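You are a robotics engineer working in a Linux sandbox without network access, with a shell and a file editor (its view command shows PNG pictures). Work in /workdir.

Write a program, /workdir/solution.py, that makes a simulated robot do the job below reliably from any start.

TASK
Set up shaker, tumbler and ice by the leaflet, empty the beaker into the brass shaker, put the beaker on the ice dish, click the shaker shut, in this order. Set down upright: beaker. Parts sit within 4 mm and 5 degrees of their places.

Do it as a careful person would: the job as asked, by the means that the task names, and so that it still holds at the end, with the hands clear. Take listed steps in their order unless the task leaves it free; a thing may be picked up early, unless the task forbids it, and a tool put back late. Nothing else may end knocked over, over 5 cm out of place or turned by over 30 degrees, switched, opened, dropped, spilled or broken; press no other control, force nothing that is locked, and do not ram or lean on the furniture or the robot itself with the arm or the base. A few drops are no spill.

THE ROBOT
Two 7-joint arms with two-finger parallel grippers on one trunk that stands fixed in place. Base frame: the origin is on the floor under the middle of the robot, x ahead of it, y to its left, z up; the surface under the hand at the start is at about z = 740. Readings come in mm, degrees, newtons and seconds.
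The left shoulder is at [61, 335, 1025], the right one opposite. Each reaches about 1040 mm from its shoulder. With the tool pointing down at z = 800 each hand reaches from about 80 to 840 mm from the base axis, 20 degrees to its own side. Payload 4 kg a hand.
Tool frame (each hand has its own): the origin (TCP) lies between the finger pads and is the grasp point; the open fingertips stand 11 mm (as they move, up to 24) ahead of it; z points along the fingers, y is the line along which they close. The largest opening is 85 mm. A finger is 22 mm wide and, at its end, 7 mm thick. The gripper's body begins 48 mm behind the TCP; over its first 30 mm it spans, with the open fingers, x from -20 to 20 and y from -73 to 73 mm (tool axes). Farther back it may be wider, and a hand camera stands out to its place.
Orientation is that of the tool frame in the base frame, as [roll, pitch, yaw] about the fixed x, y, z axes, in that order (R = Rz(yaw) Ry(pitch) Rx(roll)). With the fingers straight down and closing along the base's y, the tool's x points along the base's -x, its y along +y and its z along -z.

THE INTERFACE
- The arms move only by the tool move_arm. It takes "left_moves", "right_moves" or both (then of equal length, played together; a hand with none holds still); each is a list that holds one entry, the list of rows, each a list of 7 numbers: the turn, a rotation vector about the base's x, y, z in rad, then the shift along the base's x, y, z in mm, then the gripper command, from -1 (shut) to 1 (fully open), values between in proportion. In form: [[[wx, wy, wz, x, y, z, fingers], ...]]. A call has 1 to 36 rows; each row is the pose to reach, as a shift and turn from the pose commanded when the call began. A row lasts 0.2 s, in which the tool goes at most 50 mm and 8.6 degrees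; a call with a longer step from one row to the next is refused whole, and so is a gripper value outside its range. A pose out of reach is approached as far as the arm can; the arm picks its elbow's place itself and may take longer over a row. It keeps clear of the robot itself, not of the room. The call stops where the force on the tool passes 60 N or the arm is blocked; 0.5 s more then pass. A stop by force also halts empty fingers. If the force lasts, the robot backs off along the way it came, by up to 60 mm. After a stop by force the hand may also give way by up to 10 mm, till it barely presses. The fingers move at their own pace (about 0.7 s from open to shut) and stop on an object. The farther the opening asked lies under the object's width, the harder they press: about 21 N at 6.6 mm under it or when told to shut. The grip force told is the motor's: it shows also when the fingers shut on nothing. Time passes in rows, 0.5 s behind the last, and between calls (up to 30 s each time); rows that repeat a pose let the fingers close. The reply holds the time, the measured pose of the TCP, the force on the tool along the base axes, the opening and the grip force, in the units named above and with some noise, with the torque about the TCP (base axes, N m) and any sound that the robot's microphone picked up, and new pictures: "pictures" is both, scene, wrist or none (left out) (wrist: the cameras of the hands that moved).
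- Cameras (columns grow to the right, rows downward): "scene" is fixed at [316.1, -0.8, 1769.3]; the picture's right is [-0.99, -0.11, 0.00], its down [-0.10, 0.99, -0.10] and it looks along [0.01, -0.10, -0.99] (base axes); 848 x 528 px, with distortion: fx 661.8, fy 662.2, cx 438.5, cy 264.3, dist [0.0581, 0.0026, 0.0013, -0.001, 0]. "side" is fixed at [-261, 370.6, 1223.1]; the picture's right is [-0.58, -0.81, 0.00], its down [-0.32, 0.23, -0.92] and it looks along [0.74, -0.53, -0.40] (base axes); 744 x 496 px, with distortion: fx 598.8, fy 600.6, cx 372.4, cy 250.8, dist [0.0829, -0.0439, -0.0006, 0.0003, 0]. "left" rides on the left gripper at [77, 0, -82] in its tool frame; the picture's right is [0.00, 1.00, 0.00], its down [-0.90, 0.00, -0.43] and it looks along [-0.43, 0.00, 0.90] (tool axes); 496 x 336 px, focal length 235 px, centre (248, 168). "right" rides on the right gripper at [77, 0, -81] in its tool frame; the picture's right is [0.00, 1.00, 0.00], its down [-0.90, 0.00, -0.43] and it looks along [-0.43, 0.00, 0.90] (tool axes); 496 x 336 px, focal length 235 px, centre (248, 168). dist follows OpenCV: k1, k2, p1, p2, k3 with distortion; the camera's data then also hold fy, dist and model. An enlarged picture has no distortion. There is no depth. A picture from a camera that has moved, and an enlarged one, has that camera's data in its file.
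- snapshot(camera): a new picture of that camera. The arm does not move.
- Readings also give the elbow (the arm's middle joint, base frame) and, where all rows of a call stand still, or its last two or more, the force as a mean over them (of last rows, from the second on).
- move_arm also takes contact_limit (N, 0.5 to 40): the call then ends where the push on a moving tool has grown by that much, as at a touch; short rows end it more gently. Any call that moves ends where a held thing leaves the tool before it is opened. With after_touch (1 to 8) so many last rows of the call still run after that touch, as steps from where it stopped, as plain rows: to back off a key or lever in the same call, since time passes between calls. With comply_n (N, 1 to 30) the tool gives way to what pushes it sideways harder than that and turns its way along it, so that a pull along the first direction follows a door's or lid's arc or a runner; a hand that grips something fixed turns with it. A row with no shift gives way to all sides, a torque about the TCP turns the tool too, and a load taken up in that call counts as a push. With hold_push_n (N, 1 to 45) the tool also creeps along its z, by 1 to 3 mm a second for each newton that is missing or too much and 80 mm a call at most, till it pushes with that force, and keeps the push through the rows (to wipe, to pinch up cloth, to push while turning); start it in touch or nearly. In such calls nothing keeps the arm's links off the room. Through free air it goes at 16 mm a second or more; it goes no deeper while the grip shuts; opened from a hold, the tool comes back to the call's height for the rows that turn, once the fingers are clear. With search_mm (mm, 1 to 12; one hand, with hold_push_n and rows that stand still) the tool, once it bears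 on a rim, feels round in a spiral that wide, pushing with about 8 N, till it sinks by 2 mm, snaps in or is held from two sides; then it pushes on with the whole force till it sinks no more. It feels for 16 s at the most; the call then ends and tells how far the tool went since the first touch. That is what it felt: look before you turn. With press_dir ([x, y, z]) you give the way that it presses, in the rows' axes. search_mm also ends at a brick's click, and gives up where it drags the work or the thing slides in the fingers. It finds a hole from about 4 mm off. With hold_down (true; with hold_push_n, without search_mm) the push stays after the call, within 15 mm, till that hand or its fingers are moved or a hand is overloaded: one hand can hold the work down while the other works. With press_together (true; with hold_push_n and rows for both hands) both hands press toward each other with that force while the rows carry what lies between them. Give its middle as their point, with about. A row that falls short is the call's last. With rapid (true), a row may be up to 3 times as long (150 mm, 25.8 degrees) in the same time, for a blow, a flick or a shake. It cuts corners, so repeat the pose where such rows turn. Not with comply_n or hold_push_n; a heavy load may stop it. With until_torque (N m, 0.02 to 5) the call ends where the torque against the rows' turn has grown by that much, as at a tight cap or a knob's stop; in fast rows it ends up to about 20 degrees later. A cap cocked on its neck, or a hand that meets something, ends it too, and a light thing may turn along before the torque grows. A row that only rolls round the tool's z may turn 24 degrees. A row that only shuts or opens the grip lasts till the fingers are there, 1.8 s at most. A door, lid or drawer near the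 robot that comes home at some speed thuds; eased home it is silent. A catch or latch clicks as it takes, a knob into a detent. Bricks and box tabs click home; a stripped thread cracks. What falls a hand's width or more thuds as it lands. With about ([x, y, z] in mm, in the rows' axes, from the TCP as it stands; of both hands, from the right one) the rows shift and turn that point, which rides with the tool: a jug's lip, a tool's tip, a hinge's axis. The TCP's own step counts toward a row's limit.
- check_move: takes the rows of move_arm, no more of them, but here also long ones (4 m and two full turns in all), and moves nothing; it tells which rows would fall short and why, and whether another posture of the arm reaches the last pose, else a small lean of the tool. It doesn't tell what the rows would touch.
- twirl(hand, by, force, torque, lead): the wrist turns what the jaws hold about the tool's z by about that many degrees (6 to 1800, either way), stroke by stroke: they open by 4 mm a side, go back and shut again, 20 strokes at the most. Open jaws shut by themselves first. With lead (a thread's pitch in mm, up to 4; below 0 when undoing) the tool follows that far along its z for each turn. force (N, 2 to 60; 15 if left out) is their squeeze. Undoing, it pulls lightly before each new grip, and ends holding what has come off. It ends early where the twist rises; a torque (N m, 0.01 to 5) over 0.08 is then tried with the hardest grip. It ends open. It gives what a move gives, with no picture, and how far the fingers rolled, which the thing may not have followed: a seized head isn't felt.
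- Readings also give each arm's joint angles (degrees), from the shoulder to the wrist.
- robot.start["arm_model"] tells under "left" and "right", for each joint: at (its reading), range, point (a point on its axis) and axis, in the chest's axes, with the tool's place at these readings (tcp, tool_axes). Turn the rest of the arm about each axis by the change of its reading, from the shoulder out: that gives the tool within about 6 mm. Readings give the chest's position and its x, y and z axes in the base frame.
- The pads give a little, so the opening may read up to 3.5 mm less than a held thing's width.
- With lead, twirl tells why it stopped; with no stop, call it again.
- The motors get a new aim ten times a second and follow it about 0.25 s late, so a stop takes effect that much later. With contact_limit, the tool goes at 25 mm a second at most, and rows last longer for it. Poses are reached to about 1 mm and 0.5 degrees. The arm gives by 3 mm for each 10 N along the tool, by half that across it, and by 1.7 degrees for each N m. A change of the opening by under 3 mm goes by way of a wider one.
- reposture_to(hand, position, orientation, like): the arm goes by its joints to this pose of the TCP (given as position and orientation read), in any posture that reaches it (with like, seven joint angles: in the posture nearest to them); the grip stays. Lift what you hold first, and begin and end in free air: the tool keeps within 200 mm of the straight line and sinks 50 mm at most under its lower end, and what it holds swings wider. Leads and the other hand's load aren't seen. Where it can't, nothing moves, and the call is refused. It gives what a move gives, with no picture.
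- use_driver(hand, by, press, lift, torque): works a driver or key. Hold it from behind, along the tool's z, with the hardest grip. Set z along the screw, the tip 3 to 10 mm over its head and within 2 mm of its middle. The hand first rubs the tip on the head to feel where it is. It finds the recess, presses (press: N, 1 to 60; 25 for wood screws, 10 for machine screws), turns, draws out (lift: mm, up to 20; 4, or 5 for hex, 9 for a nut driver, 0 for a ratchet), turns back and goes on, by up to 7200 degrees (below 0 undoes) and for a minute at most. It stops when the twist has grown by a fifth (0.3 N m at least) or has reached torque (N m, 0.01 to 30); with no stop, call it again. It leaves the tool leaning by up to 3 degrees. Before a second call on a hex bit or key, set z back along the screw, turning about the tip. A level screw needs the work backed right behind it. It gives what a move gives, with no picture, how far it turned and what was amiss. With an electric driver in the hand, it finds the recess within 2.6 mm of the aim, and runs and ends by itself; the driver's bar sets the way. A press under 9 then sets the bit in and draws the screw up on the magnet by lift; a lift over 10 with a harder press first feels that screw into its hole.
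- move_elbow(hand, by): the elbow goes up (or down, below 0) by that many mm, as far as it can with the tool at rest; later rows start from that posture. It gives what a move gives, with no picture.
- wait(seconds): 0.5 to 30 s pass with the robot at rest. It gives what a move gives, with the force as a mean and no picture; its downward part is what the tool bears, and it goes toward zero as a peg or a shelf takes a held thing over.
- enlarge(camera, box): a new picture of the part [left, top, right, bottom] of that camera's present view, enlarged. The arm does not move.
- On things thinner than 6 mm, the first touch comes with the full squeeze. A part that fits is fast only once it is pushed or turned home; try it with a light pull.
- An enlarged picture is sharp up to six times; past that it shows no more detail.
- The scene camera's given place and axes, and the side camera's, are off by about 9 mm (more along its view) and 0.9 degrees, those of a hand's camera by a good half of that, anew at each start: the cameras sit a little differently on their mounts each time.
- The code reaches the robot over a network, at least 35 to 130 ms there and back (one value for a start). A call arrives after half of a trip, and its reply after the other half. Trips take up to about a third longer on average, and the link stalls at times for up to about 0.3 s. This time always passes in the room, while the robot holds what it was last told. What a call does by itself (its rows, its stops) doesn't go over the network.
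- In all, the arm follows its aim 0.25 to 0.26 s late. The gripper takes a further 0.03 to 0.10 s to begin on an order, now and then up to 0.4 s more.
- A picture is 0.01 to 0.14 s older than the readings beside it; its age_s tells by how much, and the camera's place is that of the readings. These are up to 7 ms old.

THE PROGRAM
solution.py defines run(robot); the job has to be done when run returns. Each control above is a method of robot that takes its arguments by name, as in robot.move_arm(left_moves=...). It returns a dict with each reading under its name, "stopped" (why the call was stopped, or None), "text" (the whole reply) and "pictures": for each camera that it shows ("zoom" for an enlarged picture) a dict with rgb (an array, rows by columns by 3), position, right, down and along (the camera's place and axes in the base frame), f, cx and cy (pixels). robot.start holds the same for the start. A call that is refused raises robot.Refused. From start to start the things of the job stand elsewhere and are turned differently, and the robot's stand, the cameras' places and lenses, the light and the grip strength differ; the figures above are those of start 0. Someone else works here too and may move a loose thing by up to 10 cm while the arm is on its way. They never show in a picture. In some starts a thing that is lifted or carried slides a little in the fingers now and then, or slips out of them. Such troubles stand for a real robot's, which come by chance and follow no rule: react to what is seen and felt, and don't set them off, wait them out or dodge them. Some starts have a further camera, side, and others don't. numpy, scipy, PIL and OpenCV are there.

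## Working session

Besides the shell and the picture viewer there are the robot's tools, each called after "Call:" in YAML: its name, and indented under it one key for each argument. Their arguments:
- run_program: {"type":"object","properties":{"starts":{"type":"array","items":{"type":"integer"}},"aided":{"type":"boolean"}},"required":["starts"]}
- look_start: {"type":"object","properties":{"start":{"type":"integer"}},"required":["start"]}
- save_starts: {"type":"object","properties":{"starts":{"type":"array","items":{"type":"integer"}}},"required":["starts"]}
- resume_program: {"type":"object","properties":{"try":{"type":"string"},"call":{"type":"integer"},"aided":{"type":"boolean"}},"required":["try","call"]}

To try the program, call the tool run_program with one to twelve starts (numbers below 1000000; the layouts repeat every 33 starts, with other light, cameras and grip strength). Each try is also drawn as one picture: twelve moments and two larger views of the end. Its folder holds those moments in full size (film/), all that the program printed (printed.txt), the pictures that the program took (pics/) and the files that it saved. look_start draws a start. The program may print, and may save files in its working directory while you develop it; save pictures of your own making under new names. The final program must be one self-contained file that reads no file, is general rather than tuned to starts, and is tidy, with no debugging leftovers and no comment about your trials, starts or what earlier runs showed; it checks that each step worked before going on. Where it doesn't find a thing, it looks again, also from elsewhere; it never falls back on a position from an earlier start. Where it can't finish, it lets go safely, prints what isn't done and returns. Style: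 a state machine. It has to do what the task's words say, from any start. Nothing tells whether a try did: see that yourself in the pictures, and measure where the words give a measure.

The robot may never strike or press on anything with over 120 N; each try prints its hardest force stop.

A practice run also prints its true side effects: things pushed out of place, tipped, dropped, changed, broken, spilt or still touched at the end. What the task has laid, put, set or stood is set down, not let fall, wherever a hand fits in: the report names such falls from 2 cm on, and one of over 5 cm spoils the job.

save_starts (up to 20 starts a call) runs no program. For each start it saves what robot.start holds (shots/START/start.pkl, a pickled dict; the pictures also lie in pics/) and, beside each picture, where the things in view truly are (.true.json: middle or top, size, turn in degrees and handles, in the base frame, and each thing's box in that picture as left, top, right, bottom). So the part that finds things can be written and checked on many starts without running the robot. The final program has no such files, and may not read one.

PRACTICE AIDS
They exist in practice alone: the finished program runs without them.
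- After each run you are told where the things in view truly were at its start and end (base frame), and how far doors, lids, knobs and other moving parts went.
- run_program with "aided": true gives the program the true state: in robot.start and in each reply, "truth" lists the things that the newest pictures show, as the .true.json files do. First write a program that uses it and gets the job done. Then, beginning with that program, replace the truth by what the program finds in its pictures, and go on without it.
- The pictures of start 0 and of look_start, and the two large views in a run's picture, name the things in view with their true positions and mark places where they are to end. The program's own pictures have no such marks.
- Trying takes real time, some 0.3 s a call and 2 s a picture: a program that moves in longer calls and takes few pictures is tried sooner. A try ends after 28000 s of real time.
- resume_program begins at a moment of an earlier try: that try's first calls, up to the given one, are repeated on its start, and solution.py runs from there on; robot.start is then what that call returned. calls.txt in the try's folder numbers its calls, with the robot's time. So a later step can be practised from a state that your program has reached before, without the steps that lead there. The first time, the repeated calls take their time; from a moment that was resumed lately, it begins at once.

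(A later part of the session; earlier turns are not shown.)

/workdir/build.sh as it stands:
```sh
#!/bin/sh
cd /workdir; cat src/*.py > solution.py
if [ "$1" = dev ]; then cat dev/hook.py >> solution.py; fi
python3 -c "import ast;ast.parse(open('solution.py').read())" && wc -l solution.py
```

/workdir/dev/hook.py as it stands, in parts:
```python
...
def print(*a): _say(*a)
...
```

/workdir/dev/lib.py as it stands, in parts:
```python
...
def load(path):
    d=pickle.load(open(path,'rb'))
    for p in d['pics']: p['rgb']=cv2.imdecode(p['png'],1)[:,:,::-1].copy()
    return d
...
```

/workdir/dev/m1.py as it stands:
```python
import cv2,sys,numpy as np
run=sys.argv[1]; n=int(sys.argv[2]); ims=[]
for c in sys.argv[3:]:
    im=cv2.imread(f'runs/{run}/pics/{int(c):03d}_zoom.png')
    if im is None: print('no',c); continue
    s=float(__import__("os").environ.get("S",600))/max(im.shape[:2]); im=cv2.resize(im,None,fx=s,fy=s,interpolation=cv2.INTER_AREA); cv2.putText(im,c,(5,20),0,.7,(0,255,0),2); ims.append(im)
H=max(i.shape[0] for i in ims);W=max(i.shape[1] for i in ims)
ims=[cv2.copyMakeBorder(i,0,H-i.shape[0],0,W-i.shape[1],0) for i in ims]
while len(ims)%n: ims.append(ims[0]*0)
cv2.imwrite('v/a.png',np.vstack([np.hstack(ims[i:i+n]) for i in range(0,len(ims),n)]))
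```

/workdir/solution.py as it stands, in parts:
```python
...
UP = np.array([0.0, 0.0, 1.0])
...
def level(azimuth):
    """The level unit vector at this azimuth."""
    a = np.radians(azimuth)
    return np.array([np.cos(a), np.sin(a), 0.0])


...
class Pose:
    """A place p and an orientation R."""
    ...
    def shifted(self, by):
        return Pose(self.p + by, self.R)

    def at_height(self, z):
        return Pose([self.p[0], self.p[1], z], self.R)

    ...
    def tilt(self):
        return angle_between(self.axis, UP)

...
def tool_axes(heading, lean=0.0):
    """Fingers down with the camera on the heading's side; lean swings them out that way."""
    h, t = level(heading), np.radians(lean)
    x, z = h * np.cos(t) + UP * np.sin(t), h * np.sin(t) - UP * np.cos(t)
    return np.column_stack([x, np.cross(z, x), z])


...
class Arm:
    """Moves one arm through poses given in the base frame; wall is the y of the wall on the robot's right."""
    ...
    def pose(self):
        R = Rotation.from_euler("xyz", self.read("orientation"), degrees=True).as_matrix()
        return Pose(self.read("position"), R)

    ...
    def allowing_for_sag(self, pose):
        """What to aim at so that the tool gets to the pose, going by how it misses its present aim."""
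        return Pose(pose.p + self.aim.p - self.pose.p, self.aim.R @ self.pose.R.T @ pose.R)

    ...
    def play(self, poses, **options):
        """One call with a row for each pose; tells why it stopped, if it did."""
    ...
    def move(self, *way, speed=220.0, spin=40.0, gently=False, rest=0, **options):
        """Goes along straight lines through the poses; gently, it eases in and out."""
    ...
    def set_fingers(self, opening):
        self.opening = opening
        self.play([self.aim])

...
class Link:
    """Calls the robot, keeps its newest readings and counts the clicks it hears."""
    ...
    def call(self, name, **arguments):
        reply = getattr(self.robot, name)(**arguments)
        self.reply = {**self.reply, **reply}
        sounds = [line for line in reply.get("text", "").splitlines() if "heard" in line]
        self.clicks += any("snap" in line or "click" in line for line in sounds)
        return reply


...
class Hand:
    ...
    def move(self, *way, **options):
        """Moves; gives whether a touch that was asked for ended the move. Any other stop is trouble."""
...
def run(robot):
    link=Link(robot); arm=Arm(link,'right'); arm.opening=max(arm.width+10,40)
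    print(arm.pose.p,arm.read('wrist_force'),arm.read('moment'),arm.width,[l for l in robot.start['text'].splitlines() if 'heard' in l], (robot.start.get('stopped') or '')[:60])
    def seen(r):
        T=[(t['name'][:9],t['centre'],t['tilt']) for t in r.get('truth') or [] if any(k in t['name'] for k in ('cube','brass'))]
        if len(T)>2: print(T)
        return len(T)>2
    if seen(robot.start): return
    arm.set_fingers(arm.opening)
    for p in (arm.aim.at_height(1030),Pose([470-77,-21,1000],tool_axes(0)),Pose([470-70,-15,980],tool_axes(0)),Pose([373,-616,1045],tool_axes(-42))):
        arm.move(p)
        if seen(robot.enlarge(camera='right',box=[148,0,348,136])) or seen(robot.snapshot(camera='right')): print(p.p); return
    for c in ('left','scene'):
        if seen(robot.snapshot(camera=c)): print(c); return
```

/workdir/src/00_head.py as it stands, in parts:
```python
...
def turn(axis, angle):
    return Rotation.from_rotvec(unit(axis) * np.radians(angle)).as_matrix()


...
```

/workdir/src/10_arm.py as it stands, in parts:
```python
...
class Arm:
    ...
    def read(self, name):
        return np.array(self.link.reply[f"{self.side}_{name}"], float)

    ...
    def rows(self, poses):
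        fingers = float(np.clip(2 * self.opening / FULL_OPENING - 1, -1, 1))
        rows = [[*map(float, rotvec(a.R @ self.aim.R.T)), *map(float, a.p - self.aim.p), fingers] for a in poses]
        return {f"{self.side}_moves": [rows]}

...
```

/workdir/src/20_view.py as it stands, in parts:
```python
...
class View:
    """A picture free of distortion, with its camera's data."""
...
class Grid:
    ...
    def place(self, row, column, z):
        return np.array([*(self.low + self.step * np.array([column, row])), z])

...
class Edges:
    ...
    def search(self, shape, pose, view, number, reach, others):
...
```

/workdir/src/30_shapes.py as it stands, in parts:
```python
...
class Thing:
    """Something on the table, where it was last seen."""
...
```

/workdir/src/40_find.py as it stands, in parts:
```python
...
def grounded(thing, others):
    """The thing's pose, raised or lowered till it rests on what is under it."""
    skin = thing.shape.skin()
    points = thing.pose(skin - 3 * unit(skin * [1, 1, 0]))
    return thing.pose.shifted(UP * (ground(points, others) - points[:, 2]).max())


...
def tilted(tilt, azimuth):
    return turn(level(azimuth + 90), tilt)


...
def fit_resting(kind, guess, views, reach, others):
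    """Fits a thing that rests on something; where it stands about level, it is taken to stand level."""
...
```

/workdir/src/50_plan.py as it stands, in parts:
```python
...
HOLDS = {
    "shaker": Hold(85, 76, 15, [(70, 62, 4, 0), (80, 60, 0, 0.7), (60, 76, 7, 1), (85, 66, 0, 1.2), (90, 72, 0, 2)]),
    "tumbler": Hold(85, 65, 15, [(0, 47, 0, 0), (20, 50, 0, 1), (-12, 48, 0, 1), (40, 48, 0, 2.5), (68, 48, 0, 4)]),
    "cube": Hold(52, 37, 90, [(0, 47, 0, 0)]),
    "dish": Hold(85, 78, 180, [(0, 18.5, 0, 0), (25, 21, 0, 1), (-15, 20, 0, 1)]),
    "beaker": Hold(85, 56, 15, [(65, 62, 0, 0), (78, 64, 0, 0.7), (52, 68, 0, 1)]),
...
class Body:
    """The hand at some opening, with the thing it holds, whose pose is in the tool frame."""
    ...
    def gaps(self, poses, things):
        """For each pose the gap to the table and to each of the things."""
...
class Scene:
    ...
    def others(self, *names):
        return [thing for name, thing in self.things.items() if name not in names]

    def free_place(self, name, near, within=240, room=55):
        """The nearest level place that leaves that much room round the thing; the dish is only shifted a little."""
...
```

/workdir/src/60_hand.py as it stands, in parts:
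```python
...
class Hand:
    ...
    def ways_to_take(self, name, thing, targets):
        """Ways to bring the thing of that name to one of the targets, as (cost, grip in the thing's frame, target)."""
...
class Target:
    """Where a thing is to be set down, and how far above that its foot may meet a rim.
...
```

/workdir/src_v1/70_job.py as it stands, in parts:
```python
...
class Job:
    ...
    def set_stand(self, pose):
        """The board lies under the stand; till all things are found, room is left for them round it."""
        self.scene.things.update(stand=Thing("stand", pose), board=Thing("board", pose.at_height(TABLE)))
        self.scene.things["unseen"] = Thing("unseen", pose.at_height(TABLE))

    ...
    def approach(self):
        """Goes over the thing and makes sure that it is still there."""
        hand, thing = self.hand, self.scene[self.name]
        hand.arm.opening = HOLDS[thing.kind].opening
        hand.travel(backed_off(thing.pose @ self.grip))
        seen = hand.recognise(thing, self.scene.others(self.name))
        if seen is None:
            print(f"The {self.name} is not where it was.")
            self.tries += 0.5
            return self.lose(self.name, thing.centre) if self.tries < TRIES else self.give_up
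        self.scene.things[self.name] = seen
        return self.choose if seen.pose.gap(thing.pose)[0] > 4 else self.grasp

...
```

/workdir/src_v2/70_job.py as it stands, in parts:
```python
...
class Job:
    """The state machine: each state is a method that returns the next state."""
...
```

Call:
resume_program:
  try: "078_start453"
  call: 325
  aided: true

```text
start 453: the program ran to its end; ended at 485 s after 15 calls; force stops 0; side effects: none; picture: runs/084_start453/film.png
truly, at the start (base frame, mm): brass shaker middle [602.0, 100.0, 804.0], turned -66.0 degrees; low tumbler middle [593.0, -250.0, 782.0], turned 168.0 degrees; big ice cube middle [469.0, 298.0, 758.0], turned 11.0 degrees; big ice cube middle [336.0, 192.0, 772.0], turned 12.0 degrees; big ice cube middle [412.0, 134.0, 772.0], turned 39.0 degrees; beaker middle [616.0, 198.0, 796.0], turned -86.0 degrees; ice dish middle [375.0, 166.0, 754.0], turned -46.0 degrees; strainer insert middle [602.0, -365.0, 759.0], turned 163.0 degrees; domed shaker lid middle [399.0, -297.0, 779.0], turned 78.0 degrees; shaker cap middle [350.0, -77.0, 758.0], turned 121.0 degrees; slate stand middle [468.0, -70.0, 760.0], turned -90.0 degrees; shaker board middle [468.0, -70.0, 745.0], turned -90.0 degrees
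truly, at the end (base frame, mm): brass shaker middle [469.0, -22.0, 817.0], turned -50.0 degrees; low tumbler middle [469.0, -125.0, 794.0], turned 148.0 degrees; big ice cube middle [470.0, -125.0, 784.0], turned 0.0 degrees; beaker middle [382.0, 164.0, 810.0], turned -102.0 degrees; ice dish middle [381.0, 165.0, 754.0], turned -46.0 degrees; strainer insert middle [469.0, -21.0, 882.0], turned 169.0 degrees; domed shaker lid middle [399.0, -297.0, 779.0], turned 78.0 degrees; shaker cap middle [350.0, -77.0, 758.0], turned 121.0 degrees
[466.8 -21.1 979.3] [0.2 0.3 0. ] [ 0.  0. -0.] 36.3 []
```

```bash
cd /workdir && cat > dev/y3.py <<'EOF'

np.set_printoptions(precision=1, suppress=True, linewidth=200)
def run(robot):
    link=Link(robot); arm=Arm(link,'right'); arm.opening=0; R=tool_axes(0); out=[]
    link.call('snapshot',camera='scene')
    def T(n): return sorted([t for t in link.reply['truth'] if n in t['name'] and (n!='cube' or abs(t['centre'][1]+22)<25)],key=lambda t:t['centre'][2])
    C=lambda n:np.array(T(n)[0]['centre'])
    def ice(): return (C('cube')-C('brass'))[:2].astype(int)
    last=[ice()]; tag=['']; tilt=[0]; play=arm.play
    def p(*a,**k):
        r=play(*a,**k); tilt[0]=max(tilt[0],T('brass')[0]['tilt']); return r
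    arm.play=p
    def note(t):
        out.append(f"{t}:{tuple((ice()-last[0]).tolist())}"+(f"t{tilt[0]}" if tilt[0] else '')); last[0]=ice(); tilt[0]=0
    def flush(): print(' '.join(out).replace(', ',',').replace('(0,0)','.'),'| at',ice()); out.clear()
    def at(z,d=0,a=0): return Pose(np.append(C('brass')[:2],z)+d*level(a),R)
    def take(n,up,o):
        c=C(n); arm.opening=o; arm.move(arm.aim.at_height(1010),Pose(c,R).at_height(1010),Pose(c+40*UP+up*UP,R),rest=1); arm.move(arm.allowing_for_sag(Pose(c+up*UP,R)),speed=50); arm.set_fingers(0); arm.move(arm.aim.at_height(1010),at(1010),rest=1)
        return (arm.pose.p-C(n))*[1,1,0]
    off=(arm.pose.p-C('strain'))*[1,1,0]
    for k,d in enumerate((0,2,3,3,4,5)):
        arm.move(at(915).shifted(off),speed=25); arm.move(at(890,d,k*130).shifted(off),speed=6,contact_limit=2.5); z=C('strain')[2]
        arm.set_fingers(36); arm.move(arm.aim,rest=6); note(f'S{d}z{z:.0f}')
        if k<5: arm.move(Pose(C('strain')+22*UP,R),speed=25); arm.set_fingers(0); arm.move(at(915),speed=15); note('re'); off=(arm.pose.p-C('strain'))*[1,1,0]
    flush()
    off=take('lid',33,62)
    for k,d in enumerate((0,1,2,2,3,0)):
        arm.move(at(945,d,k*130).shifted(off),speed=50); arm.move(arm.allowing_for_sag(at(936.5,d,k*130).shifted(off)),speed=6,contact_limit=2.5)
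        arm.set_fingers(62); arm.move(arm.aim,rest=6); note(f"L{d}z{C('lid')[2]:.0f}")
        if k<5: arm.move(Pose(C('lid')+33*UP,R),speed=25); arm.set_fingers(0); arm.move(at(950),speed=15); note('re'); off=(arm.pose.p-C('lid'))*[1,1,0]
    flush()
    arm.move(at(985)); arm.opening=32; arm.move(at(980),rest=3)
    for d,a in ((1,0),(2,90),(3,270),(4,90),(5,270),(4,0),(6,180),(3,45)):
        arm.move(at(957,d,a),speed=40); arm.move(arm.aim.shifted(-40*UP),speed=6,contact_limit=23); z,w=arm.pose.p[2],arm.width; note(f'P{d}/{a}z{z:.0f}w{w:.0f}')
        arm.move(at(979,d,a),speed=40,rest=4); note('up')
    flush(); print('clicks',link.clicks)
    off=take('cap',15,66)
    arm.move(at(975).shifted(off),speed=50,rest=1); print('cap',T('cap')[0]['tilt']); 
    arm.move(at(1010),Pose([400,-300,1010],R),Pose([400,-300,800],R)); arm.move(Pose([400,-300,760],R),contact_limit=2); arm.set_fingers(66); arm.move(arm.aim.at_height(1010),at(1010),at(960))
    for k,d in enumerate((1,2,3,4,5,6,8)):
        arm.opening=62; arm.move(at(930),speed=40); arm.set_fingers(0); note('grip'); arm.move(at(930,d,k*180),speed=20,rest=4); note(f'shove{d}'); arm.set_fingers(62); arm.move(arm.aim,rest=8); note('free')
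    flush()
EOF
cat src/*.py dev/y3.py > solution.py; S=330 python3 dev/m1.py 078_start452 4 343 346 384 390; grep -n "class Search" -A105 src/40_find.py | sed 's/^[0-9]*-//' | head -108
```

```text
247:class Search:
    """Looks for things in some views of one part of the table."""

    TILTS = {"shaker": (11,), "tumbler": (9, 16), "beaker": (), "strainer": (7, 13), "lid": (9,), "cap": (16,)}
    FALLEN_TILTS = {"tumbler": (87,), "strainer": (151,), "lid": (118, 180), "cap": (90, 180)}

    def __init__(self, views, middle, half):
        self.views, self.low, self.high = views, middle[:2] - half, middle[:2] + half
        self.spaces = {}

    def space(self, fine):
        if fine not in self.spaces:
            bottom, top, step, contrast = (33, 57, 1.4, 0.02) if fine else (8, 132, 2.4, 0.05)
            self.spaces = {fine: Space(self.views, [*self.low, TABLE + bottom], [*self.high, TABLE + top], step, contrast)}
        return self.spaces[fine]

    def pale(self, z, pattern, size, yaws, count):
        grid = Grid(self.low, self.high, 4.0)
        field = blended(self.views, grid, TABLE + z, paleness)
        return [pose for _, pose in match_pattern(field, grid, TABLE + z, pattern, size, yaws, count)]

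    def guesses(self, kind, others):
        """Rough poses, each with how far it may be off."""
        shape = SHAPES[kind]
        if kind == "dish":
            found = self.pale(14, dish_pattern, 125, np.arange(0, 180, 6), 60)
            found = [pose for pose in found if not clashes(Thing(kind, pose), others)]
            return [(pose.at_height(TABLE + z), 7) for pose in found[:6] for z in (0, 10)]
        if kind == "leaflet":
            return [(pose, 16) for pose in self.pale(0, leaflet_pattern, 255, np.arange(-36, 37, 3), 4)]
        if kind == "cube":
            top = joined([[part @ turn(UP, a) for part in CubeEdge.LINE] for a in range(0, 360, 90)])
            poses = [Pose(UP * (TABLE + z), turn(UP, yaw)) for z in (0, 10, 14, 18) for yaw in np.arange(0, 90, 7.5)]
            return [(grounded(Thing(kind, pose), others), 4) for pose in self.space(True).match(poses, 10, top)]
        poses = [Pose(UP * TABLE), Pose(UP * (TABLE + 10))]
        poses += [Pose(UP * (TABLE + 6), tilted(tilt, a)) for tilt in self.TILTS[kind] for a in range(0, 360, 45)]
        rings = joined([circle(*ring, 28) for ring in shape.rings + ([(44, 8)] if kind == "lid" else [])])
        found = [(pose, 5) for pose in self.space(False).match(poses, 6, rings)]
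        return found + ([(pose, 14) for pose in self.fallen_shakers()] if kind == "shaker" else [])

    def fallen_shakers(self):
        shape, found = SHAPES["shaker"], []
        inside = [(0, y, z) for y in (-28, -14, 14, 28) for z in range(8, 118, 17)]
        outside = [(0, y, z) for y in (-52, 52) for z in range(8, 118, 17)]
        outside += [(0, y, z) for y in (-25, 0, 25) for z in (-30, -16, 140)]
        for tilt, height in ((87, 37), (55, 59)):
            turns = [tilted(tilt, a) for a in range(0, 360, 12)]
            poses = [Pose(UP * (TABLE + height) - R @ shape.middle, R) for R in turns]
            for pose in self.space(False).match(poses, 2, inside=inside, outside=outside):
                found += [pose, pose.turned(turn(UP, 180), pose(shape.middle))]
        return found

    def fallen(self, kind, tilt, others):
        """Rough poses of a thing that has come to rest at that tilt, by the rings at its ends and a glass's sides."""
        shape, grid, z = SHAPES[kind], Grid(self.low, self.high, 3.5), TABLE + 30
        wide, places = Grid(self.low - 60, self.high + 60, 1.6), grid.points(0).reshape(-1, 3)
        places[:, 2] = ground(places, others) - TABLE
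        points, tangents = joined([circle(*ring, 16) for ring in (shape.rings[0], shape.under[0])])
        heights = np.linspace(6, shape.height - 6, 10)[:, None]
        radii = shape.radius_at(heights) * np.resize([1, -1], heights.shape)
        turns = [tilted(tilt, a) for a in range(0, 360, 12 if tilt < 180 else 360)]
        poses = [grounded(Thing(kind, Pose(-R @ shape.middle, R)), []) for R in turns]
        scores, count = np.zeros((len(poses), 1 + shape.clear, len(places))), np.full(len(places), 0.6)
        for view in self.views:
            maps, eye = np.array(edge_maps(*view.plan(wide, z), 0.05)), view.camera.p
            shown = view.shows(view.project(places + z * UP)[0])
            count += shown
            for parts, pose in zip(scores, poses):
                sight = places[shown, None] - eye
                sides = pose(heights * UP) + radii * unit(np.cross(pose.axis, sight + pose.p))
                for score, line, along in zip(parts, (pose(points), sides), (tangents @ pose.R.T, pose.axis[None])):
                    slants = (sight + line)[..., :2] / (sight + line)[..., 2:]
                    cells = np.round((eye[:2] + (z - eye[2]) * slants - wide.low) / wide.step).astype(int)
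                    x, y = np.moveaxis(np.clip(cells, 0, np.array(wide.size) - 1), -1, 0)
                    score[shown] += maps[edge_channels(along[:, :2] - along[:, 2:] * slants), y, x].mean(1)
        scores = scores.min(1) / count
        cells = [row * grid.size[0] + column for _, row, column in peaks(scores.max(0).reshape(grid.size[::-1]), 8, 2)]
        found = [poses[scores[:, cell].argmax()].shifted(places[cell]) for cell in cells]
        return found + [pose.turned(turn(UP, 180), pose(shape.middle)) for pose in found if shape.clear]

    def find(self, kind, others, hints=()):
        """The things of this kind that may be there, the likeliest first.

        Hints are poses worth a try for a thing that was lost; such a thing may also have fallen over.
        A shadow may draw a fit to one side, so the best ones are tried again from all round.
        """
        guesses = self.guesses(kind, others) + [(grounded(Thing(kind, pose), others), 11) for pose in hints]
        for tilt in self.FALLEN_TILTS.get(kind, ()) if hints else ():
            guesses += [(pose, 7) for pose in self.fallen(kind, tilt, others)]
        found = self.fitted(kind, guesses, others)
        best = found[:{"cube": 3, "leaflet": 0}.get(kind, 1)]
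        poses = [thing.pose.turned(R, thing.centre) for thing in best for R in (np.eye(3), swing(thing.pose.axis, UP))]
        around = [Thing(kind, pose.shifted(7 * level(a))) for pose in poses for a in range(0, 360, 60)]
        return self.fitted(kind, [(grounded(thing, others), 5) for thing in around], others, found)

    def fitted(self, kind, guesses, others, known=()):
        """The known things and those fitted from the guesses, the likeliest first and none in another's room."""
        things = [fit_resting(kind, guess, self.views, reach, others)
                  for guess, reach in guesses if not clashes(Thing(kind, guess), others)]
        found = []
        for thing in sorted([*known, *things], key=lambda thing: -thing.score):
            if not clashes(thing, others + found):
                found.append(thing)
        return found
```

Call:
resume_program:
  try: "078_start453"
  call: 322
  aided: true

```text
start 453: the program crashed; ended at 472 s after 1 calls; force stops 0; side effects: cobbler strainer is still touched; picture: runs/085_start453/film.png
truly, at the start (base frame, mm): brass shaker middle [602.0, 100.0, 804.0], turned -66.0 degrees; low tumbler middle [593.0, -250.0, 782.0], turned 168.0 degrees; big ice cube middle [469.0, 298.0, 758.0], turned 11.0 degrees; big ice cube middle [336.0, 192.0, 772.0], turned 12.0 degrees; big ice cube middle [412.0, 134.0, 772.0], turned 39.0 degrees; beaker middle [616.0, 198.0, 796.0], turned -86.0 degrees; ice dish middle [375.0, 166.0, 754.0], turned -46.0 degrees; strainer insert middle [602.0, -365.0, 759.0], turned 163.0 degrees; domed shaker lid middle [399.0, -297.0, 779.0], turned 78.0 degrees; shaker cap middle [350.0, -77.0, 758.0], turned 121.0 degrees; slate stand middle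 [468.0, -70.0, 760.0], turned -90.0 degrees; shaker board middle [468.0, -70.0, 745.0], turned -90.0 degrees
truly, at the end (base frame, mm): brass shaker middle [469.0, -22.0, 817.0], turned -50.0 degrees; low tumbler middle [469.0, -125.0, 794.0], turned 148.0 degrees; big ice cube middle [470.0, -125.0, 784.0], turned 0.0 degrees; beaker middle [382.0, 164.0, 810.0], turned -102.0 degrees; ice dish middle [381.0, 165.0, 754.0], turned -46.0 degrees; strainer insert middle [470.0, -22.0, 893.0], turned 169.0 degrees; domed shaker lid middle [399.0, -297.0, 779.0], turned 78.0 degrees; shaker cap middle [350.0, -77.0, 758.0], turned 121.0 degrees; slate stand middle [468.0, -70.0, 760.0], turned -90.0 degrees; shaker board middle [468.0, -70.0, 745.0], turned -90.0 degrees; leaflet middle [816.0, -2.0, 873.0], turned -74.0 degrees
Traceback (most recent call last):
  File "solution.py", line 2299, in run
    last=[ice()]; tag=['']; tilt=[0]; play=arm.play
          ~~~^^
  File "solution.py", line 2298, in ice
    def ice(): return (C('cube')-C('brass'))[:2].astype(int)
                       ~^^^^^^^^
  File "solution.py", line 2297, in <lambda>
    C=lambda n:np.array(T(n)[0]['centre'])
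                        ~~~~^^^
IndexError: list index out of range
```

View /workdir/v/a.png

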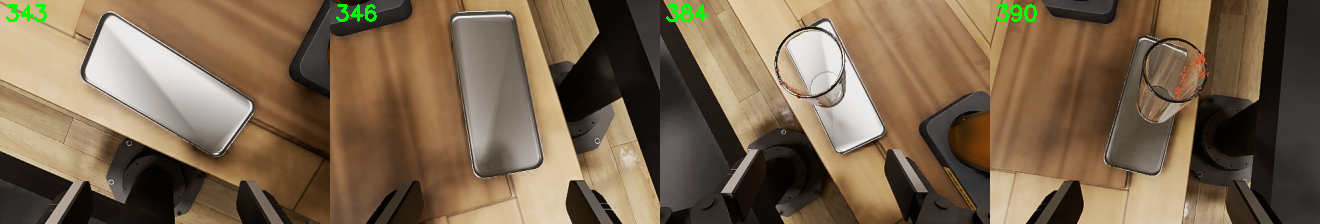

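```bash
cd /workdir && ./build.sh >/dev/null && sed -n 290,330p src/30_shapes.py && grep -n "^def fit_resting" -A32 src/40_find.py | sed 's/^[0-9]*-//' && cat > dev/y4.py <<'EOF'
exec(open('/workdir/dev/lib.py').read())
import json
L=pickle.load(open('/workdir/runs/062_start410/log.pkl','rb'))
class Rb: start=L['start']
j=Job(Rb); j.set_stand(Pose([468,-120,750],turn(UP,90))); del j.scene.things['unseen']
for n,p in (('shaker',[468,-73,758]),('tumbler',[468,-173,758]),('beaker',[518,238,740])): j.scene.things[n]=Thing(n,Pose(p))
def V(k):
    d=json.load(open(f'/workdir/runs/078_start452/pics/{k}_zoom.json')); d['rgb']=cv2.imread(f'/workdir/runs/078_start452/pics/{k}_zoom.png')[:,:,::-1].copy(); return View(d,Pose())
if __name__=='__main__':
  views=[V(343),V(346)]
  th=fit_resting('dish',Pose([349,91,748],turn(UP,84)),views,7,j.scene.others()); print(th.centre,th.pose.tilt,th.pose.axis,th.score)
  for name,pose in [('fit',th.pose)]+[(f'{t} {dx}',grounded(Thing('dish',Pose([349+dx,91,748],tilted(t,174)@turn(UP,84))),j.scene.others('dish'))) for t in (6,9,12) for dx in (0,3)]:
    th=j.scene.things['dish']=Thing('dish',pose); place=j.scene.free_place('dish',pose)
    hold=HOLDS['dish']; g=[Body(85).gaps([pose@grip],[j.scene['board']])[0] for grip,_ in hold.grips]
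    print(name,th.centre,place and place.p,[len(h.ways_to_take('dish',th,[Target(place)])) for h in (j.left,j.right)],*g)
EOF
python3 dev/y4.py
```

```text
def finger_parts(opening):
    """Pad, backing, joint and links of a finger on the +y side: a half width in x and corners (y, z)."""
    y, z = opening / 2, fingertip(opening)
    knuckle = np.array([np.interp(opening, [0, 37, 85], [58, 68, 73]), np.interp(opening, [0, 37, 85], [-68, -76, -90])])
    return [(11, [(y, z), (y + 7, z), (y + 7, z - 40), (y, z - 40)]),
            (11, [(y + 7, z - 6), (y + 13.5, z - 7), (y + 13.5, z - 39), (y + 7, z - 39)]),
            (13.5, [(y + 13.5, z - 39), (y + 30, z - 46), (y + 31, z - 55), (y + 13.5, z - 56)]),
            (13.5, [(y + 31, z - 50), tuple(knuckle), tuple(knuckle - [13, 4]), (y + 18, z - 56)]),
            (19.5, [(y + 1, z - 43), (y + 13, z - 41), (19, -85), (7, -85)]),
            (20, [(0, -55), (24, -55), (38, -85), (0, -85)])]


def finger_mask(view, tool, opening, margin):
    """The pixels of a hand's view that its own fingers cover."""
    mask = np.zeros(view.rgb.shape[:2], np.uint8)
    for half, corners in finger_parts(opening):
        for side in (1, -1):
            points = np.array([[x, side * (y + dy), z + dz] for y, z in corners for x in (-half - margin, half + margin)
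                               for dy in (-margin, margin) for dz in (-margin, margin)])
            pixels, depth = view.project(tool(points))
            pixels = np.clip(pixels[depth > 5], -2e4, 2e4).astype(np.int32)
            cv2.fillConvexPoly(mask, cv2.convexHull(pixels), 1)
    return mask > 0


def hand_body(opening):
    """Balls that fill the hand and the wrist, as centres and radii."""
    balls = []
    for half, corners in finger_parts(opening):
        for a, b in zip(corners, corners[1:] + corners[:1]):
            for y, z in np.linspace(a, b, int(np.hypot(a[0] - b[0], a[1] - b[1]) / 9) + 1, endpoint=False):
                balls += [(x, side * y, z, 0) for x in (-half, 0, half) for side in (1, -1)]
    balls += [(0, 0, -112, 40), (0, 0, -145, 45), (0, 0, -185, 47), (0, 0, -230, 47), (0, 0, -275, 50), (0, 0, -315, 55)]
    balls += [(82 + x, y, -93 + x / 2, 18) for x in (-12, 12) for y in (-12, 12)] + [(55, 0, -125, 18)]
    balls += [(60, y, -185, 28) for y in (-25, 0, 25)] + [(-45, 0, -150, 28)]
    balls = np.array(balls, float)
    return balls[:, :3], balls[:, 3]


216:def fit_resting(kind, guess, views, reach, others):
    """Fits a thing that rests on something; where it stands about level, it is taken to stand level."""
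    shape, hiding = SHAPES[kind], opaque(others)
    freedom = {"leaflet": LEVEL, "dish": [20, 20, 6, 5, 5, 10], "cube": [10, 10, 3, 12, 12, 15]}.get(kind)
    pose, score = fit_pose(shape, guess, views, reach, hiding, freedom)
    if reach > 10:
        pose, score = fit_pose(shape, pose, views, 6, hiding, freedom)
    thing = Thing(kind, pose, score)
    if kind != "leaflet":
        if not 6 < pose.tilt < 174:
            flat = pose.turned(swing(pose.axis, np.sign(pose.axis[2]) * UP), thing.centre)
            flat = flat.at_height(ground(flat.p, others)[0] + shape.height * (pose.tilt > 90))
            flat, flat_score = fit_pose(shape, flat, views, 3, hiding, LEVEL)
            if flat_score > (0.7 if stays_level(shape, flat, others, 3) else 1.0) * score:
                thing = Thing(kind, flat, max(score, flat_score))
        resting = grounded(thing, others)
        thing.score *= np.interp(thing.pose.gap(resting)[0], [7, 14], [1, 0.3])
    if kind == "cube":
        return Thing(kind, resting if pose.tilt > 6 else thing.pose, thing.score * four_sided(thing, views, hiding))
    thing.score *= looks_right(thing, views) * (right_way_up(thing, views) if kind == "cap" else 1)
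    return thing


def fit_dish(rough, views, hiding):
    """Fits the level dish, which may have slid a long way along itself; the rim at its ends has the last word on that."""
    shape, ends = SHAPES["dish"], DishEnds(190, 78, 9)
    pose, score = best_fit(fit_pose(shape, rough @ Pose([x, 0, 0]), views, 5, hiding, LEVEL) for x in range(-100, 101, 10))
    poses = [pose @ Pose([x, 0, 0]) for x in np.arange(-12, 12.5, 0.5)]
    return max(poses, key=lambda pose: sum(Edges(part, pose, views, 2, hiding).score() for part in (shape, ends))), score


class Search:
    """Looks for things in some views of one part of the table."""
[349.81  90.56 745.78] 4.927189408625271 [-0.08 -0.02  1.  ] 0.4428808201305818
fit [349.81  90.56 745.78] [380.19  90.65 750.  ] [0, 0] [4.5  1.94] [3.55 0.99] [4.08 1.52]
6 0 [348.53  91.05 750.71] [379.  91. 750.] [6, 6] [8.57 8.19] [7.46 7.07] [7.61 7.22]
6 3 [351.53  91.05 750.71] [382.  91. 750.] [6, 6] [8.57 8.19] [7.46 7.07] [7.61 7.22]
9 0 [348.3   91.07 750.37] [379.  91. 750.] [6, 5] [ 5.64 10.03] [4.53 8.92] [4.68 9.07]
9 3 [351.3   91.07 750.37] [382.  91. 750.] [6, 5] [ 5.64 10.03] [4.53 8.92] [4.68 9.07]
12 0 [348.07  91.1  752.27] [379.  91. 750.] [6, 6] [ 4.97 14.1 ] [ 3.87 13.  ] [ 4.02 13.14]
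12 3 [351.07  91.1  752.27] [382.  91. 750.] [5, 6] [ 4.97 14.1 ] [ 3.87 13.  ] [ 4.02 13.14]
```

```bash
cd /workdir
grep -h "Trouble: the .* is not where it was" runs/*/log.txt | sort | uniq -c | sed 's/Trouble: the//; s/is not where it was//' | tr -s ' \n' ' '; echo; cat > dev/y5.py <<'EOF'
import glob,pickle,numpy as np,sys
n=0
for f in sorted(glob.glob(f'/workdir/runs/{sys.argv[1]}/log.pkl')):
    try: L=pickle.load(open(f,'rb'))
    except Exception: continue
    prev=None; ev=[]; on=False
    for i,(name,k,r) in enumerate(L['log']):
        if not isinstance(r,dict) or not r.get('truth'): continue
        T=r['truth']; g=lambda s:[t for t in T if s in t['name']]
        if not g('brass'): continue
        sh=np.array(g('brass')[0]['centre']); cu=[np.array(t['centre']) for t in g('cube') if np.hypot(*(np.array(t['centre'])-sh)[:2])<16]
        near=[t['name'].split()[-1][:3]+str(int(t['centre'][2])) for s in ('strain','lid','cap') for t in g(s) if np.hypot(*(np.array(t['centre'])-sh)[:2])<12]
        if len(cu)!=2 or not near: continue
        on=True; c=np.mean(cu,0)[:2]-sh[:2]
        if prev is not None and np.linalg.norm(c-prev)>=2.2:
            s='left' if 'left_moves' in k else 'right'; rows=k.get(s+'_moves',[[[0]*7]])[0]
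            ev.append(f"#{i+1} {near[-1]} {name[:4]} lim{k.get('contact_limit')} dz{rows[-1][5]:.0f} w{r[s+'_grip_width']:.0f} t{pt}/{g('brass')[0]['tilt']} d{np.linalg.norm(c-prev):.0f}")
        prev=c; pt=g('brass')[0]['tilt']
    n+=on
    if ev: print(f.split('/')[3].replace('_start','/'),'; '.join(ev).replace(' move','').replace(' limNone',''))
print(n)
EOF
python3 dev/y5.py '0[2-6]*' | tail -32
```

```text
 2 cap 2 cube 3 3 dish 1 shaker 1 strainer 11 tumbler 
025/34 #301 lid898 lim2.5 dz-22 w40 t0/0 d6
025/35 #316 lid898 lim2.5 dz-21 w40 t0/0 d8
025/39 #319 lid898 lim2.5 dz-22 w40 t0/0 d4
025/40 #305 lid898 lim2.5 dz-21 w39 t0/0 d8
026/35 #331 lid898 lim2.5 dz-20 w39 t0/0 d3; #341 lid898 lim2.5 dz-21 w39 t0/0 d4; #349 lid898 lim2.5 dz-9 w39 t0/0 d8; #350 lid898 wait dz0 w39 t0/0 d4; #351 lid911 dz12 w39 t0/0 d6; #352 lid905 lim2.5 dz-5 w39 t0/0 d7; #355 lid898 wait dz0 w39 t0/0 d5; #356 lid910 dz12 w39 t0/0 d6; #357 lid906 lim2.5 dz-4 w39 t0/0 d5; #358 lid898 lim2.5 dz-10 w39 t0/0 d5; #359 lid898 wait dz0 w39 t0/0 d6; #360 lid909 dz12 w39 t0/0 d5; #361 lid906 lim2.5 dz-3 w39 t0/0 d5; #362 lid898 lim2.5 dz-9 w39 t0/0 d3; #363 lid898 wait dz0 w39 t0/0 d5; #364 lid910 dz12 w39 t0/0 d6; #365 lid905 lim2.5 dz-4 w39 t0/0 d4; #366 lid898 lim2.5 dz-8 w39 t0/0 d5; #367 lid898 wait dz0 w39 t0/0 d6; #368 lid909 dz12 w39 t0/0 d4; #369 lid906 lim2.5 dz-3 w39 t0/0 d5; #371 lid906 wait dz0 w39 t0/0 d5; #372 lid918 dz12 w39 t0/0 d5; #375 lid898 wait dz0 w39 t0/0 d4; #376 lid910 dz12 w39 t0/0 d4
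027/66 #357 lid898 lim2.5 dz-22 w40 t0/0 d7
027/88 #369 lid898 lim2.5 dz-21 w40 t0/0 d6
028/129 #322 lid898 lim2.5 dz-22 w39 t0/0 d4
031/118 #303 lid898 lim2.5 dz-21 w39 t0/0 d4Traceback (most recent call last):
  File "/workdir/dev/y5.py", line 17, in <module>
    ev.append(f"#{i+1} {near[-1]} {name[:4]} lim{k.get('contact_limit')} dz{rows[-1][5]:.0f} w{r[s+'_grip_width']:.0f} t{pt}/{g('brass')[0]['tilt']} d{np.linalg.norm(c-prev):.0f}")
                                                                                               ~^^^^^^^^^^^^^^^^^
KeyError: 'right_grip_width'
```

```bash
cd /workdir && sed -i "s/r\[s+'_grip_width'\]/r.get(s+'_grip_width',0)/" dev/y5.py && python3 dev/y5.py '0[3-6]*' | cut -c1-200 | tail -32
```

```text
031/118 #303 lid898 lim2.5 dz-21 w39 t0/0 d4
032/139 #323 ins929 enla dz0 w0 t0/0 d4; #324 ins929 enla dz0 w0 t0/0 d6; #325 ins902 lim2.5 dz-26 w16 t0/0 d5; #327 ins886 lim2.5 dz-20 w16 t0/0 d3; #331 ins882 dz10 w85 t0/0 d6; #332 ins882 enla dz0
032/144 #343 lid898 lim2.5 dz-22 w39 t0/0 d5
037/133 #338 lid898 lim2.5 dz-20 w40 t0/0 d3
042/133 #335 lid898 lim2.5 dz-19 w40 t0/0 d3
047/314 #376 lid898 lim2.5 dz-21 w40 t0/0 d4
047/356 #314 lid898 lim2.5 dz-22 w40 t0/0 d3
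049/356 #317 lid900 dz-1 w40 t0/1 d3
71
```

```bash
cd /workdir
for r in 049 050 051 052 056; do echo == $r; cat runs/${r}_start356/printed.txt runs/${r}_start356/log.txt 2>/dev/null | sed 's/  */ /g' | cut -c1-150 | grep -v "held\|hover\|choose\|base\|check\|Done\|real" | head -$([ $r = 049 ] && echo 16 || echo 5); done
```

```text
== 049
place [371. 76.7 929.6]
22 480.9 [ 2.5 -2.5 951.5] [ 0.6 -0.4 -1.3] sh (1, 1, 817, 0) cubes (1, 2) (0, 1) str (1, 0, 882, 0) lid (-2, -1, 913, 1)
13 482.1 [ 3. -2. 942.6] [-0.5 0.7 -0.2] sh (1, 1, 817, 0) cubes (1, 2) (0, 1) str (1, 0, 882, 0) lid (-1, -1, 904, 1)
12 483.2 [ 3.9 -2.2 941.2] [ 0.5 0.1 -0.5] sh (1, 1, 817, 0) cubes (1, 2) (0, 1) str (1, 0, 882, 0) lid (0, -1, 903, 1)
11 484.4 [ 4.2 -1.8 940. ] [ 1.2 1.9 -1. ] sh (1, 0, 817, 0) cubes (1, 2) (0, 1) str (1, 0, 882, 0) lid (0, 0, 902, 1)
10 485.5 [ 3.3 -1.9 939.1] [ 1.3 0.3 -0.8] sh (1, 0, 817, 0) cubes (1, 2) (0, 1) str (0, 0, 882, 0) lid (-1, 0, 901, 1)
9 486.7 [ 3.7 -2.4 938. ] [ 0.7 1.6 -0.5] sh (0, 0, 817, 1) cubes (-2, 0) (-3, -1) str (0, -1, 882, 1) lid (-1, -1, 900, 1)
8 487.8 [ 3.4 -2. 937.6] [ 1.5 1.2 -0.5] sh (0, 0, 817, 1) cubes (-2, 0) (-3, -1) str (0, -1, 882, 1) lid (-1, -1, 899, 1)
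7 489.0 [ 2.6 -1.8 936.7] [0.8 0.4 0.1] sh (0, 0, 818, 1) cubes (-2, 0) (-3, -1) str (-1, -1, 882, 1) lid (-2, 0, 898, 1)
6 490.1 [ 2.9 -1.7 936.5] [1.6 1.1 2.3] sh (0, 0, 817, 1) cubes (-2, 0) (-3, -1) str (-1, -1, 882, 1) lid (-1, 0, 898, 1)
5 491.3 [ 3.2 -2.4 936.3] [2.1 0.8 3.8] sh (0, 0, 817, 1) cubes (-2, 0) (-3, -1) str (-1, -1, 882, 1) lid (-1, -1, 898, 1)
4 492.4 [ 3.2 -2.5 936.3] [0.8 1.2 4.2] sh (0, 0, 817, 1) cubes (-2, 0) (-3, -1) str (-1, -1, 882, 1) lid (-1, -1, 898, 1)
3 493.6 [ 3. -2. 936.3] [2.2 0.2 6.3] sh (0, 0, 817, 1) cubes (-2, 0) (-3, -1) str (-1, -1, 882, 1) lid (-1, 0, 898, 1)
2 494.8 [ 3. -1.4 936. ] [1.5 0. 7.5] sh (0, 0, 817, 0) cubes (-2, 0) (-3, -1) str (-1, 0, 882, 0) lid (-1, 0, 898, 1)
still 496.3 [ 3. -1.3 936. ] [1.1 0.5 7.9] sh (0, 0, 817, 0) cubes (-2, 0) (-3, -1) str (-1, 0, 882, 0) lid (-1, 0, 898, 1)
still 497.9 [ 3. -1.3 936. ] [1.5 0.5 7.4] sh (0, 0, 817, 0) cubes (-2, 0) (-3, -1) str (-1, 0, 882, 0) lid (-1, 0, 898, 1)
== 050
>> (22, False, np.float64(20.7)) 480.7 [ 1.3 -2.6 950.3] [-0.4 0.1 -1. ] sh (1, 1, 817, 0) cubes str (1, 0, 882, 0) lid (-3, -1, 912, 1)
>> (13, False, np.float64(13.8)) 481.8 [ 4.3 -2.1 943.4] [-0.3 0.1 -0.8] sh (1, 1, 817, 0) cubes str (1, 0, 882, 0) lid (0, -1, 905, 1)
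>> (7.5, False, np.float64(6.7)) 483.6 [ 3.2 -1.8 936.3] [ 0.2 -0.5 0. ] sh (0, 0, 817, 1) cubes str (-1, -1, 882, 1) lid (-1, 0, 898, 1)
>> release 486.7 [ 18.5 -7. 1004.7] [-0.3 0.1 0.4] sh (1, 1, 817, 0) cubes str (1, 0, 882, 0) lid (1, 0, 898, 0)
 #325 ['heard: snap'] [369.2 80.5 948.6] [-1.9 -3.2 16.1] 31.9
== 051
>> ---- 7.5 [0, 0]
>> (13, False, 12.8) [-0.5 -0.3 -1.4] sh (0, 0, 817, 0) cubes (0, 1) (-1, 0) lid (-1, 0, 908, 1)
>> (7.5, False, 7.6) [ 0.5 0.9 -1.1] sh (0, 0, 817, 0) cubes (0, 1) (-1, 0) lid (-1, 0, 903, 1)
>> open [-0.2 0.3 0.5] sh (0, 0, 817, 0) cubes (0, 1) (-1, 0) lid (0, 0, 898, 0)
>> lifted [ 0.4 0. -1. ] sh (0, 0, 817, 0) cubes (0, 1) (-1, 0) lid (0, 0, 927, 0)
== 052
 #314 down [-1.2 0.2 6.9] head -15 miss 0 [ 0.7 0.6 -1.7]
>> let_down sh (0, 0, 817, 0) cubes (0, 1) (-1, 0) lid (-2, 0, 901, 1)
>> release sh (0, 0, 817, 0) cubes (0, 1) (-1, 0) lid (0, 0, 898, 0)
 #326 stopped in row 20 (right hand): TOUCH's line, as far along as ['heard: snap'] [369.6 79.9 948.6] [-0.7 1.1 0.1] 32.1
>> push_home sh (0, 0, 817, 0) cubes (0, 1) (-1, 0) lid (0, 0, 896, 0)
== 056
 #314 down [-0.7 0.5 7.2] head -15 miss 0 [ 0.8 0.3 -0.9]
>> let_down sh (0, 0, 817, 0) cubes lid (-1, 0, 902, 1) cap
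>> release sh (0, 0, 817, 0) cubes lid (0, -1, 898, 0) cap
 #326 stopped in row 21 (right hand): TOUCH's line, as far along as ['heard: snap'] [369.3 80.4 948.7] [0.1 0.1 0.6] 32.2
>> push 23 stopped in row 21 [369.3 80.4 948.7] [0.1 0.1 0.6] sh (0, 0, 817, 0) cubes lid (0, 0, 896, 0) cap
```

```bash
cd /workdir && grep '>> \(----\|lifted\|open\)' runs/051_start356/log.txt | grep -v lifted | sed 's/>> open \[[^]]*\]//; s/>> ----//; s/, /,/g' | paste - - | cut -c1-120; cat > dev/y6.py <<'EOF'
import glob,re,numpy as np,pickle
np.set_printoptions(precision=1,suppress=True,linewidth=160)
E=[];Z=[]
for f in sorted(glob.glob('/workdir/runs/0[3-6]*/log.txt')):
    t=open(f).read(); m=re.search(r'choose lid (?:(?!choose).)*?Done: the lid',t,re.S)
    if not m: continue
    H=re.findall(r'held ([\d.]+) w[\d.]+ prior err\[([^]]*)\] t(\d+)/(\d+) fit err\[([^]]*)\] t(\d+)/(\d+)',m.group(0))
    B=re.findall(r'base shaker [\d.]+ \[[^]]*\] err\[([^]]*)\]',m.group(0))
    if len(H)>=2 and B: E.append([*map(float,H[0][1].split()),*map(float,H[0][4].split()),*map(float,H[1][4].split()),*map(float,B[0].split()[:2]),int(H[0][3]),int(H[1][6])])
E=np.array(E); print(len(E),'prior xyz, fit1 xyz, fit2 xyz, base xy, tilt0, tilt1'); 
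for q in (2,10,50,90,98): print(q,np.percentile(E,q,axis=0))
print('level only'); F=E[E[:,-2]<2]; print(len(F))
for q in (5,50,95): print(q,np.percentile(F,q,axis=0))
rel=E[:,6:8]-E[:,9:11]; print('rel',np.percentile(rel,[5,50,95],axis=0).T,'slope x/z',np.polyfit(E[:,8],rel[:,0],1).round(2).tolist())
for f in sorted(glob.glob('/workdir/runs/057*/log.pkl')+glob.glob('/workdir/runs/062*/log.pkl')+glob.glob('/workdir/runs/053*/log.pkl')):
    L=pickle.load(open(f,'rb'))['log']; last=None
    for n,k,r in L:
        if n=='move_arm' and k.get('contact_limit')==2.5 and isinstance(r,dict):
            g=lambda s:[t for t in r.get('truth') or [] if s in t['name']]
            if g('lid') and g('brass') and 38<r['right_grip_width']<42 and g('lid')[0]['centre'][2]>890: last=(np.array(g('lid')[0]['centre'])-[*g('brass')[0]['centre'][:2],0]).astype(int).tolist()+[g('lid')[0]['tilt']]
    Z.append(last)
print(str(Z).replace(' ',''))
EOF
python3 dev/y6.py
```

```text
 7.5 [0,0]	 sh (0,0,817,0) cubes (0,1) (-1,0) lid (0,0,898,0)
 7.5 [1.5,0]	 7.5 [0,1.5]
 7.5 [-1.5,0]	 7.5 [0,-1.5]
 sh (0,0,817,0) cubes (0,1) (-1,0) lid (0,0,898,0)	 7.5 [3,0]
 sh (0,0,817,0) cubes (0,1) (-1,0) lid (0,-1,898,0)	 7.5 [0,3]
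 7.5 [-4.5,0]	 7.5 [0,0]
 sh (0,0,817,0) cubes (0,1) (-1,0) lid (0,-1,898,0)	
70 prior xyz, fit1 xyz, fit2 xyz, base xy, tilt0, tilt1
2 [-1.8 -1.4 -1.7 -1.5 -1.5 -1.3 -1.7 -1.4 -0.5 -1.2 -1.4  0.   0. ]
10 [-1.3 -1.  -1.3 -1.  -1.  -0.4 -1.2 -1.  -0.2 -1.  -1.   0.   0. ]
50 [-0.4 -0.2 -0.1 -0.1 -0.1  0.8 -0.1 -0.1  0.7 -0.1  0.2  8.   1. ]
90 [ 0.1  0.4  0.8  0.6  0.9  1.5  0.9  0.9  1.4  0.9  1.  10.   1. ]
98 [ 0.8  0.8  1.6  1.   1.5  2.3  1.3  1.3  1.7  1.6  1.6 11.6  1. ]
level only
20
5 [-1.8 -1.1 -0.7 -1.4 -1.4 -1.3 -1.7 -1.4 -0.3 -1.1 -1.2  0.   0. ]
50 [-0.7 -0.5  0.1 -0.3 -0.5  0.9 -0.1 -0.2  0.8 -0.2  0.1  0.   1. ]
95 [0.  0.2 0.7 1.  0.9 2.3 1.  0.8 1.7 1.5 1.1 0.  1. ]
rel [[-1.2 -0.2  1.2]
 [-1.1 -0.3  0.9]] slope x/z [0.35, -0.38]
[[0,0,903,1],[-2,-1,900,1],[1,0,903,1],[0,1,901,1],[0,0,902,0],[1,0,903,1],[-1,0,902,1],[0,0,903,1],[1,1,905,1],[0,1,904,1],[0,1,903,1],[0,-1,903,1],[0,0,904,1],[1,1,904,0],[-1,-1,902,1],[-1,-1,903,1],[0,1,902,1],[-2,1,904,1],[0,0,903,1],[0,1,903,1],[0,0,902,2]]
```

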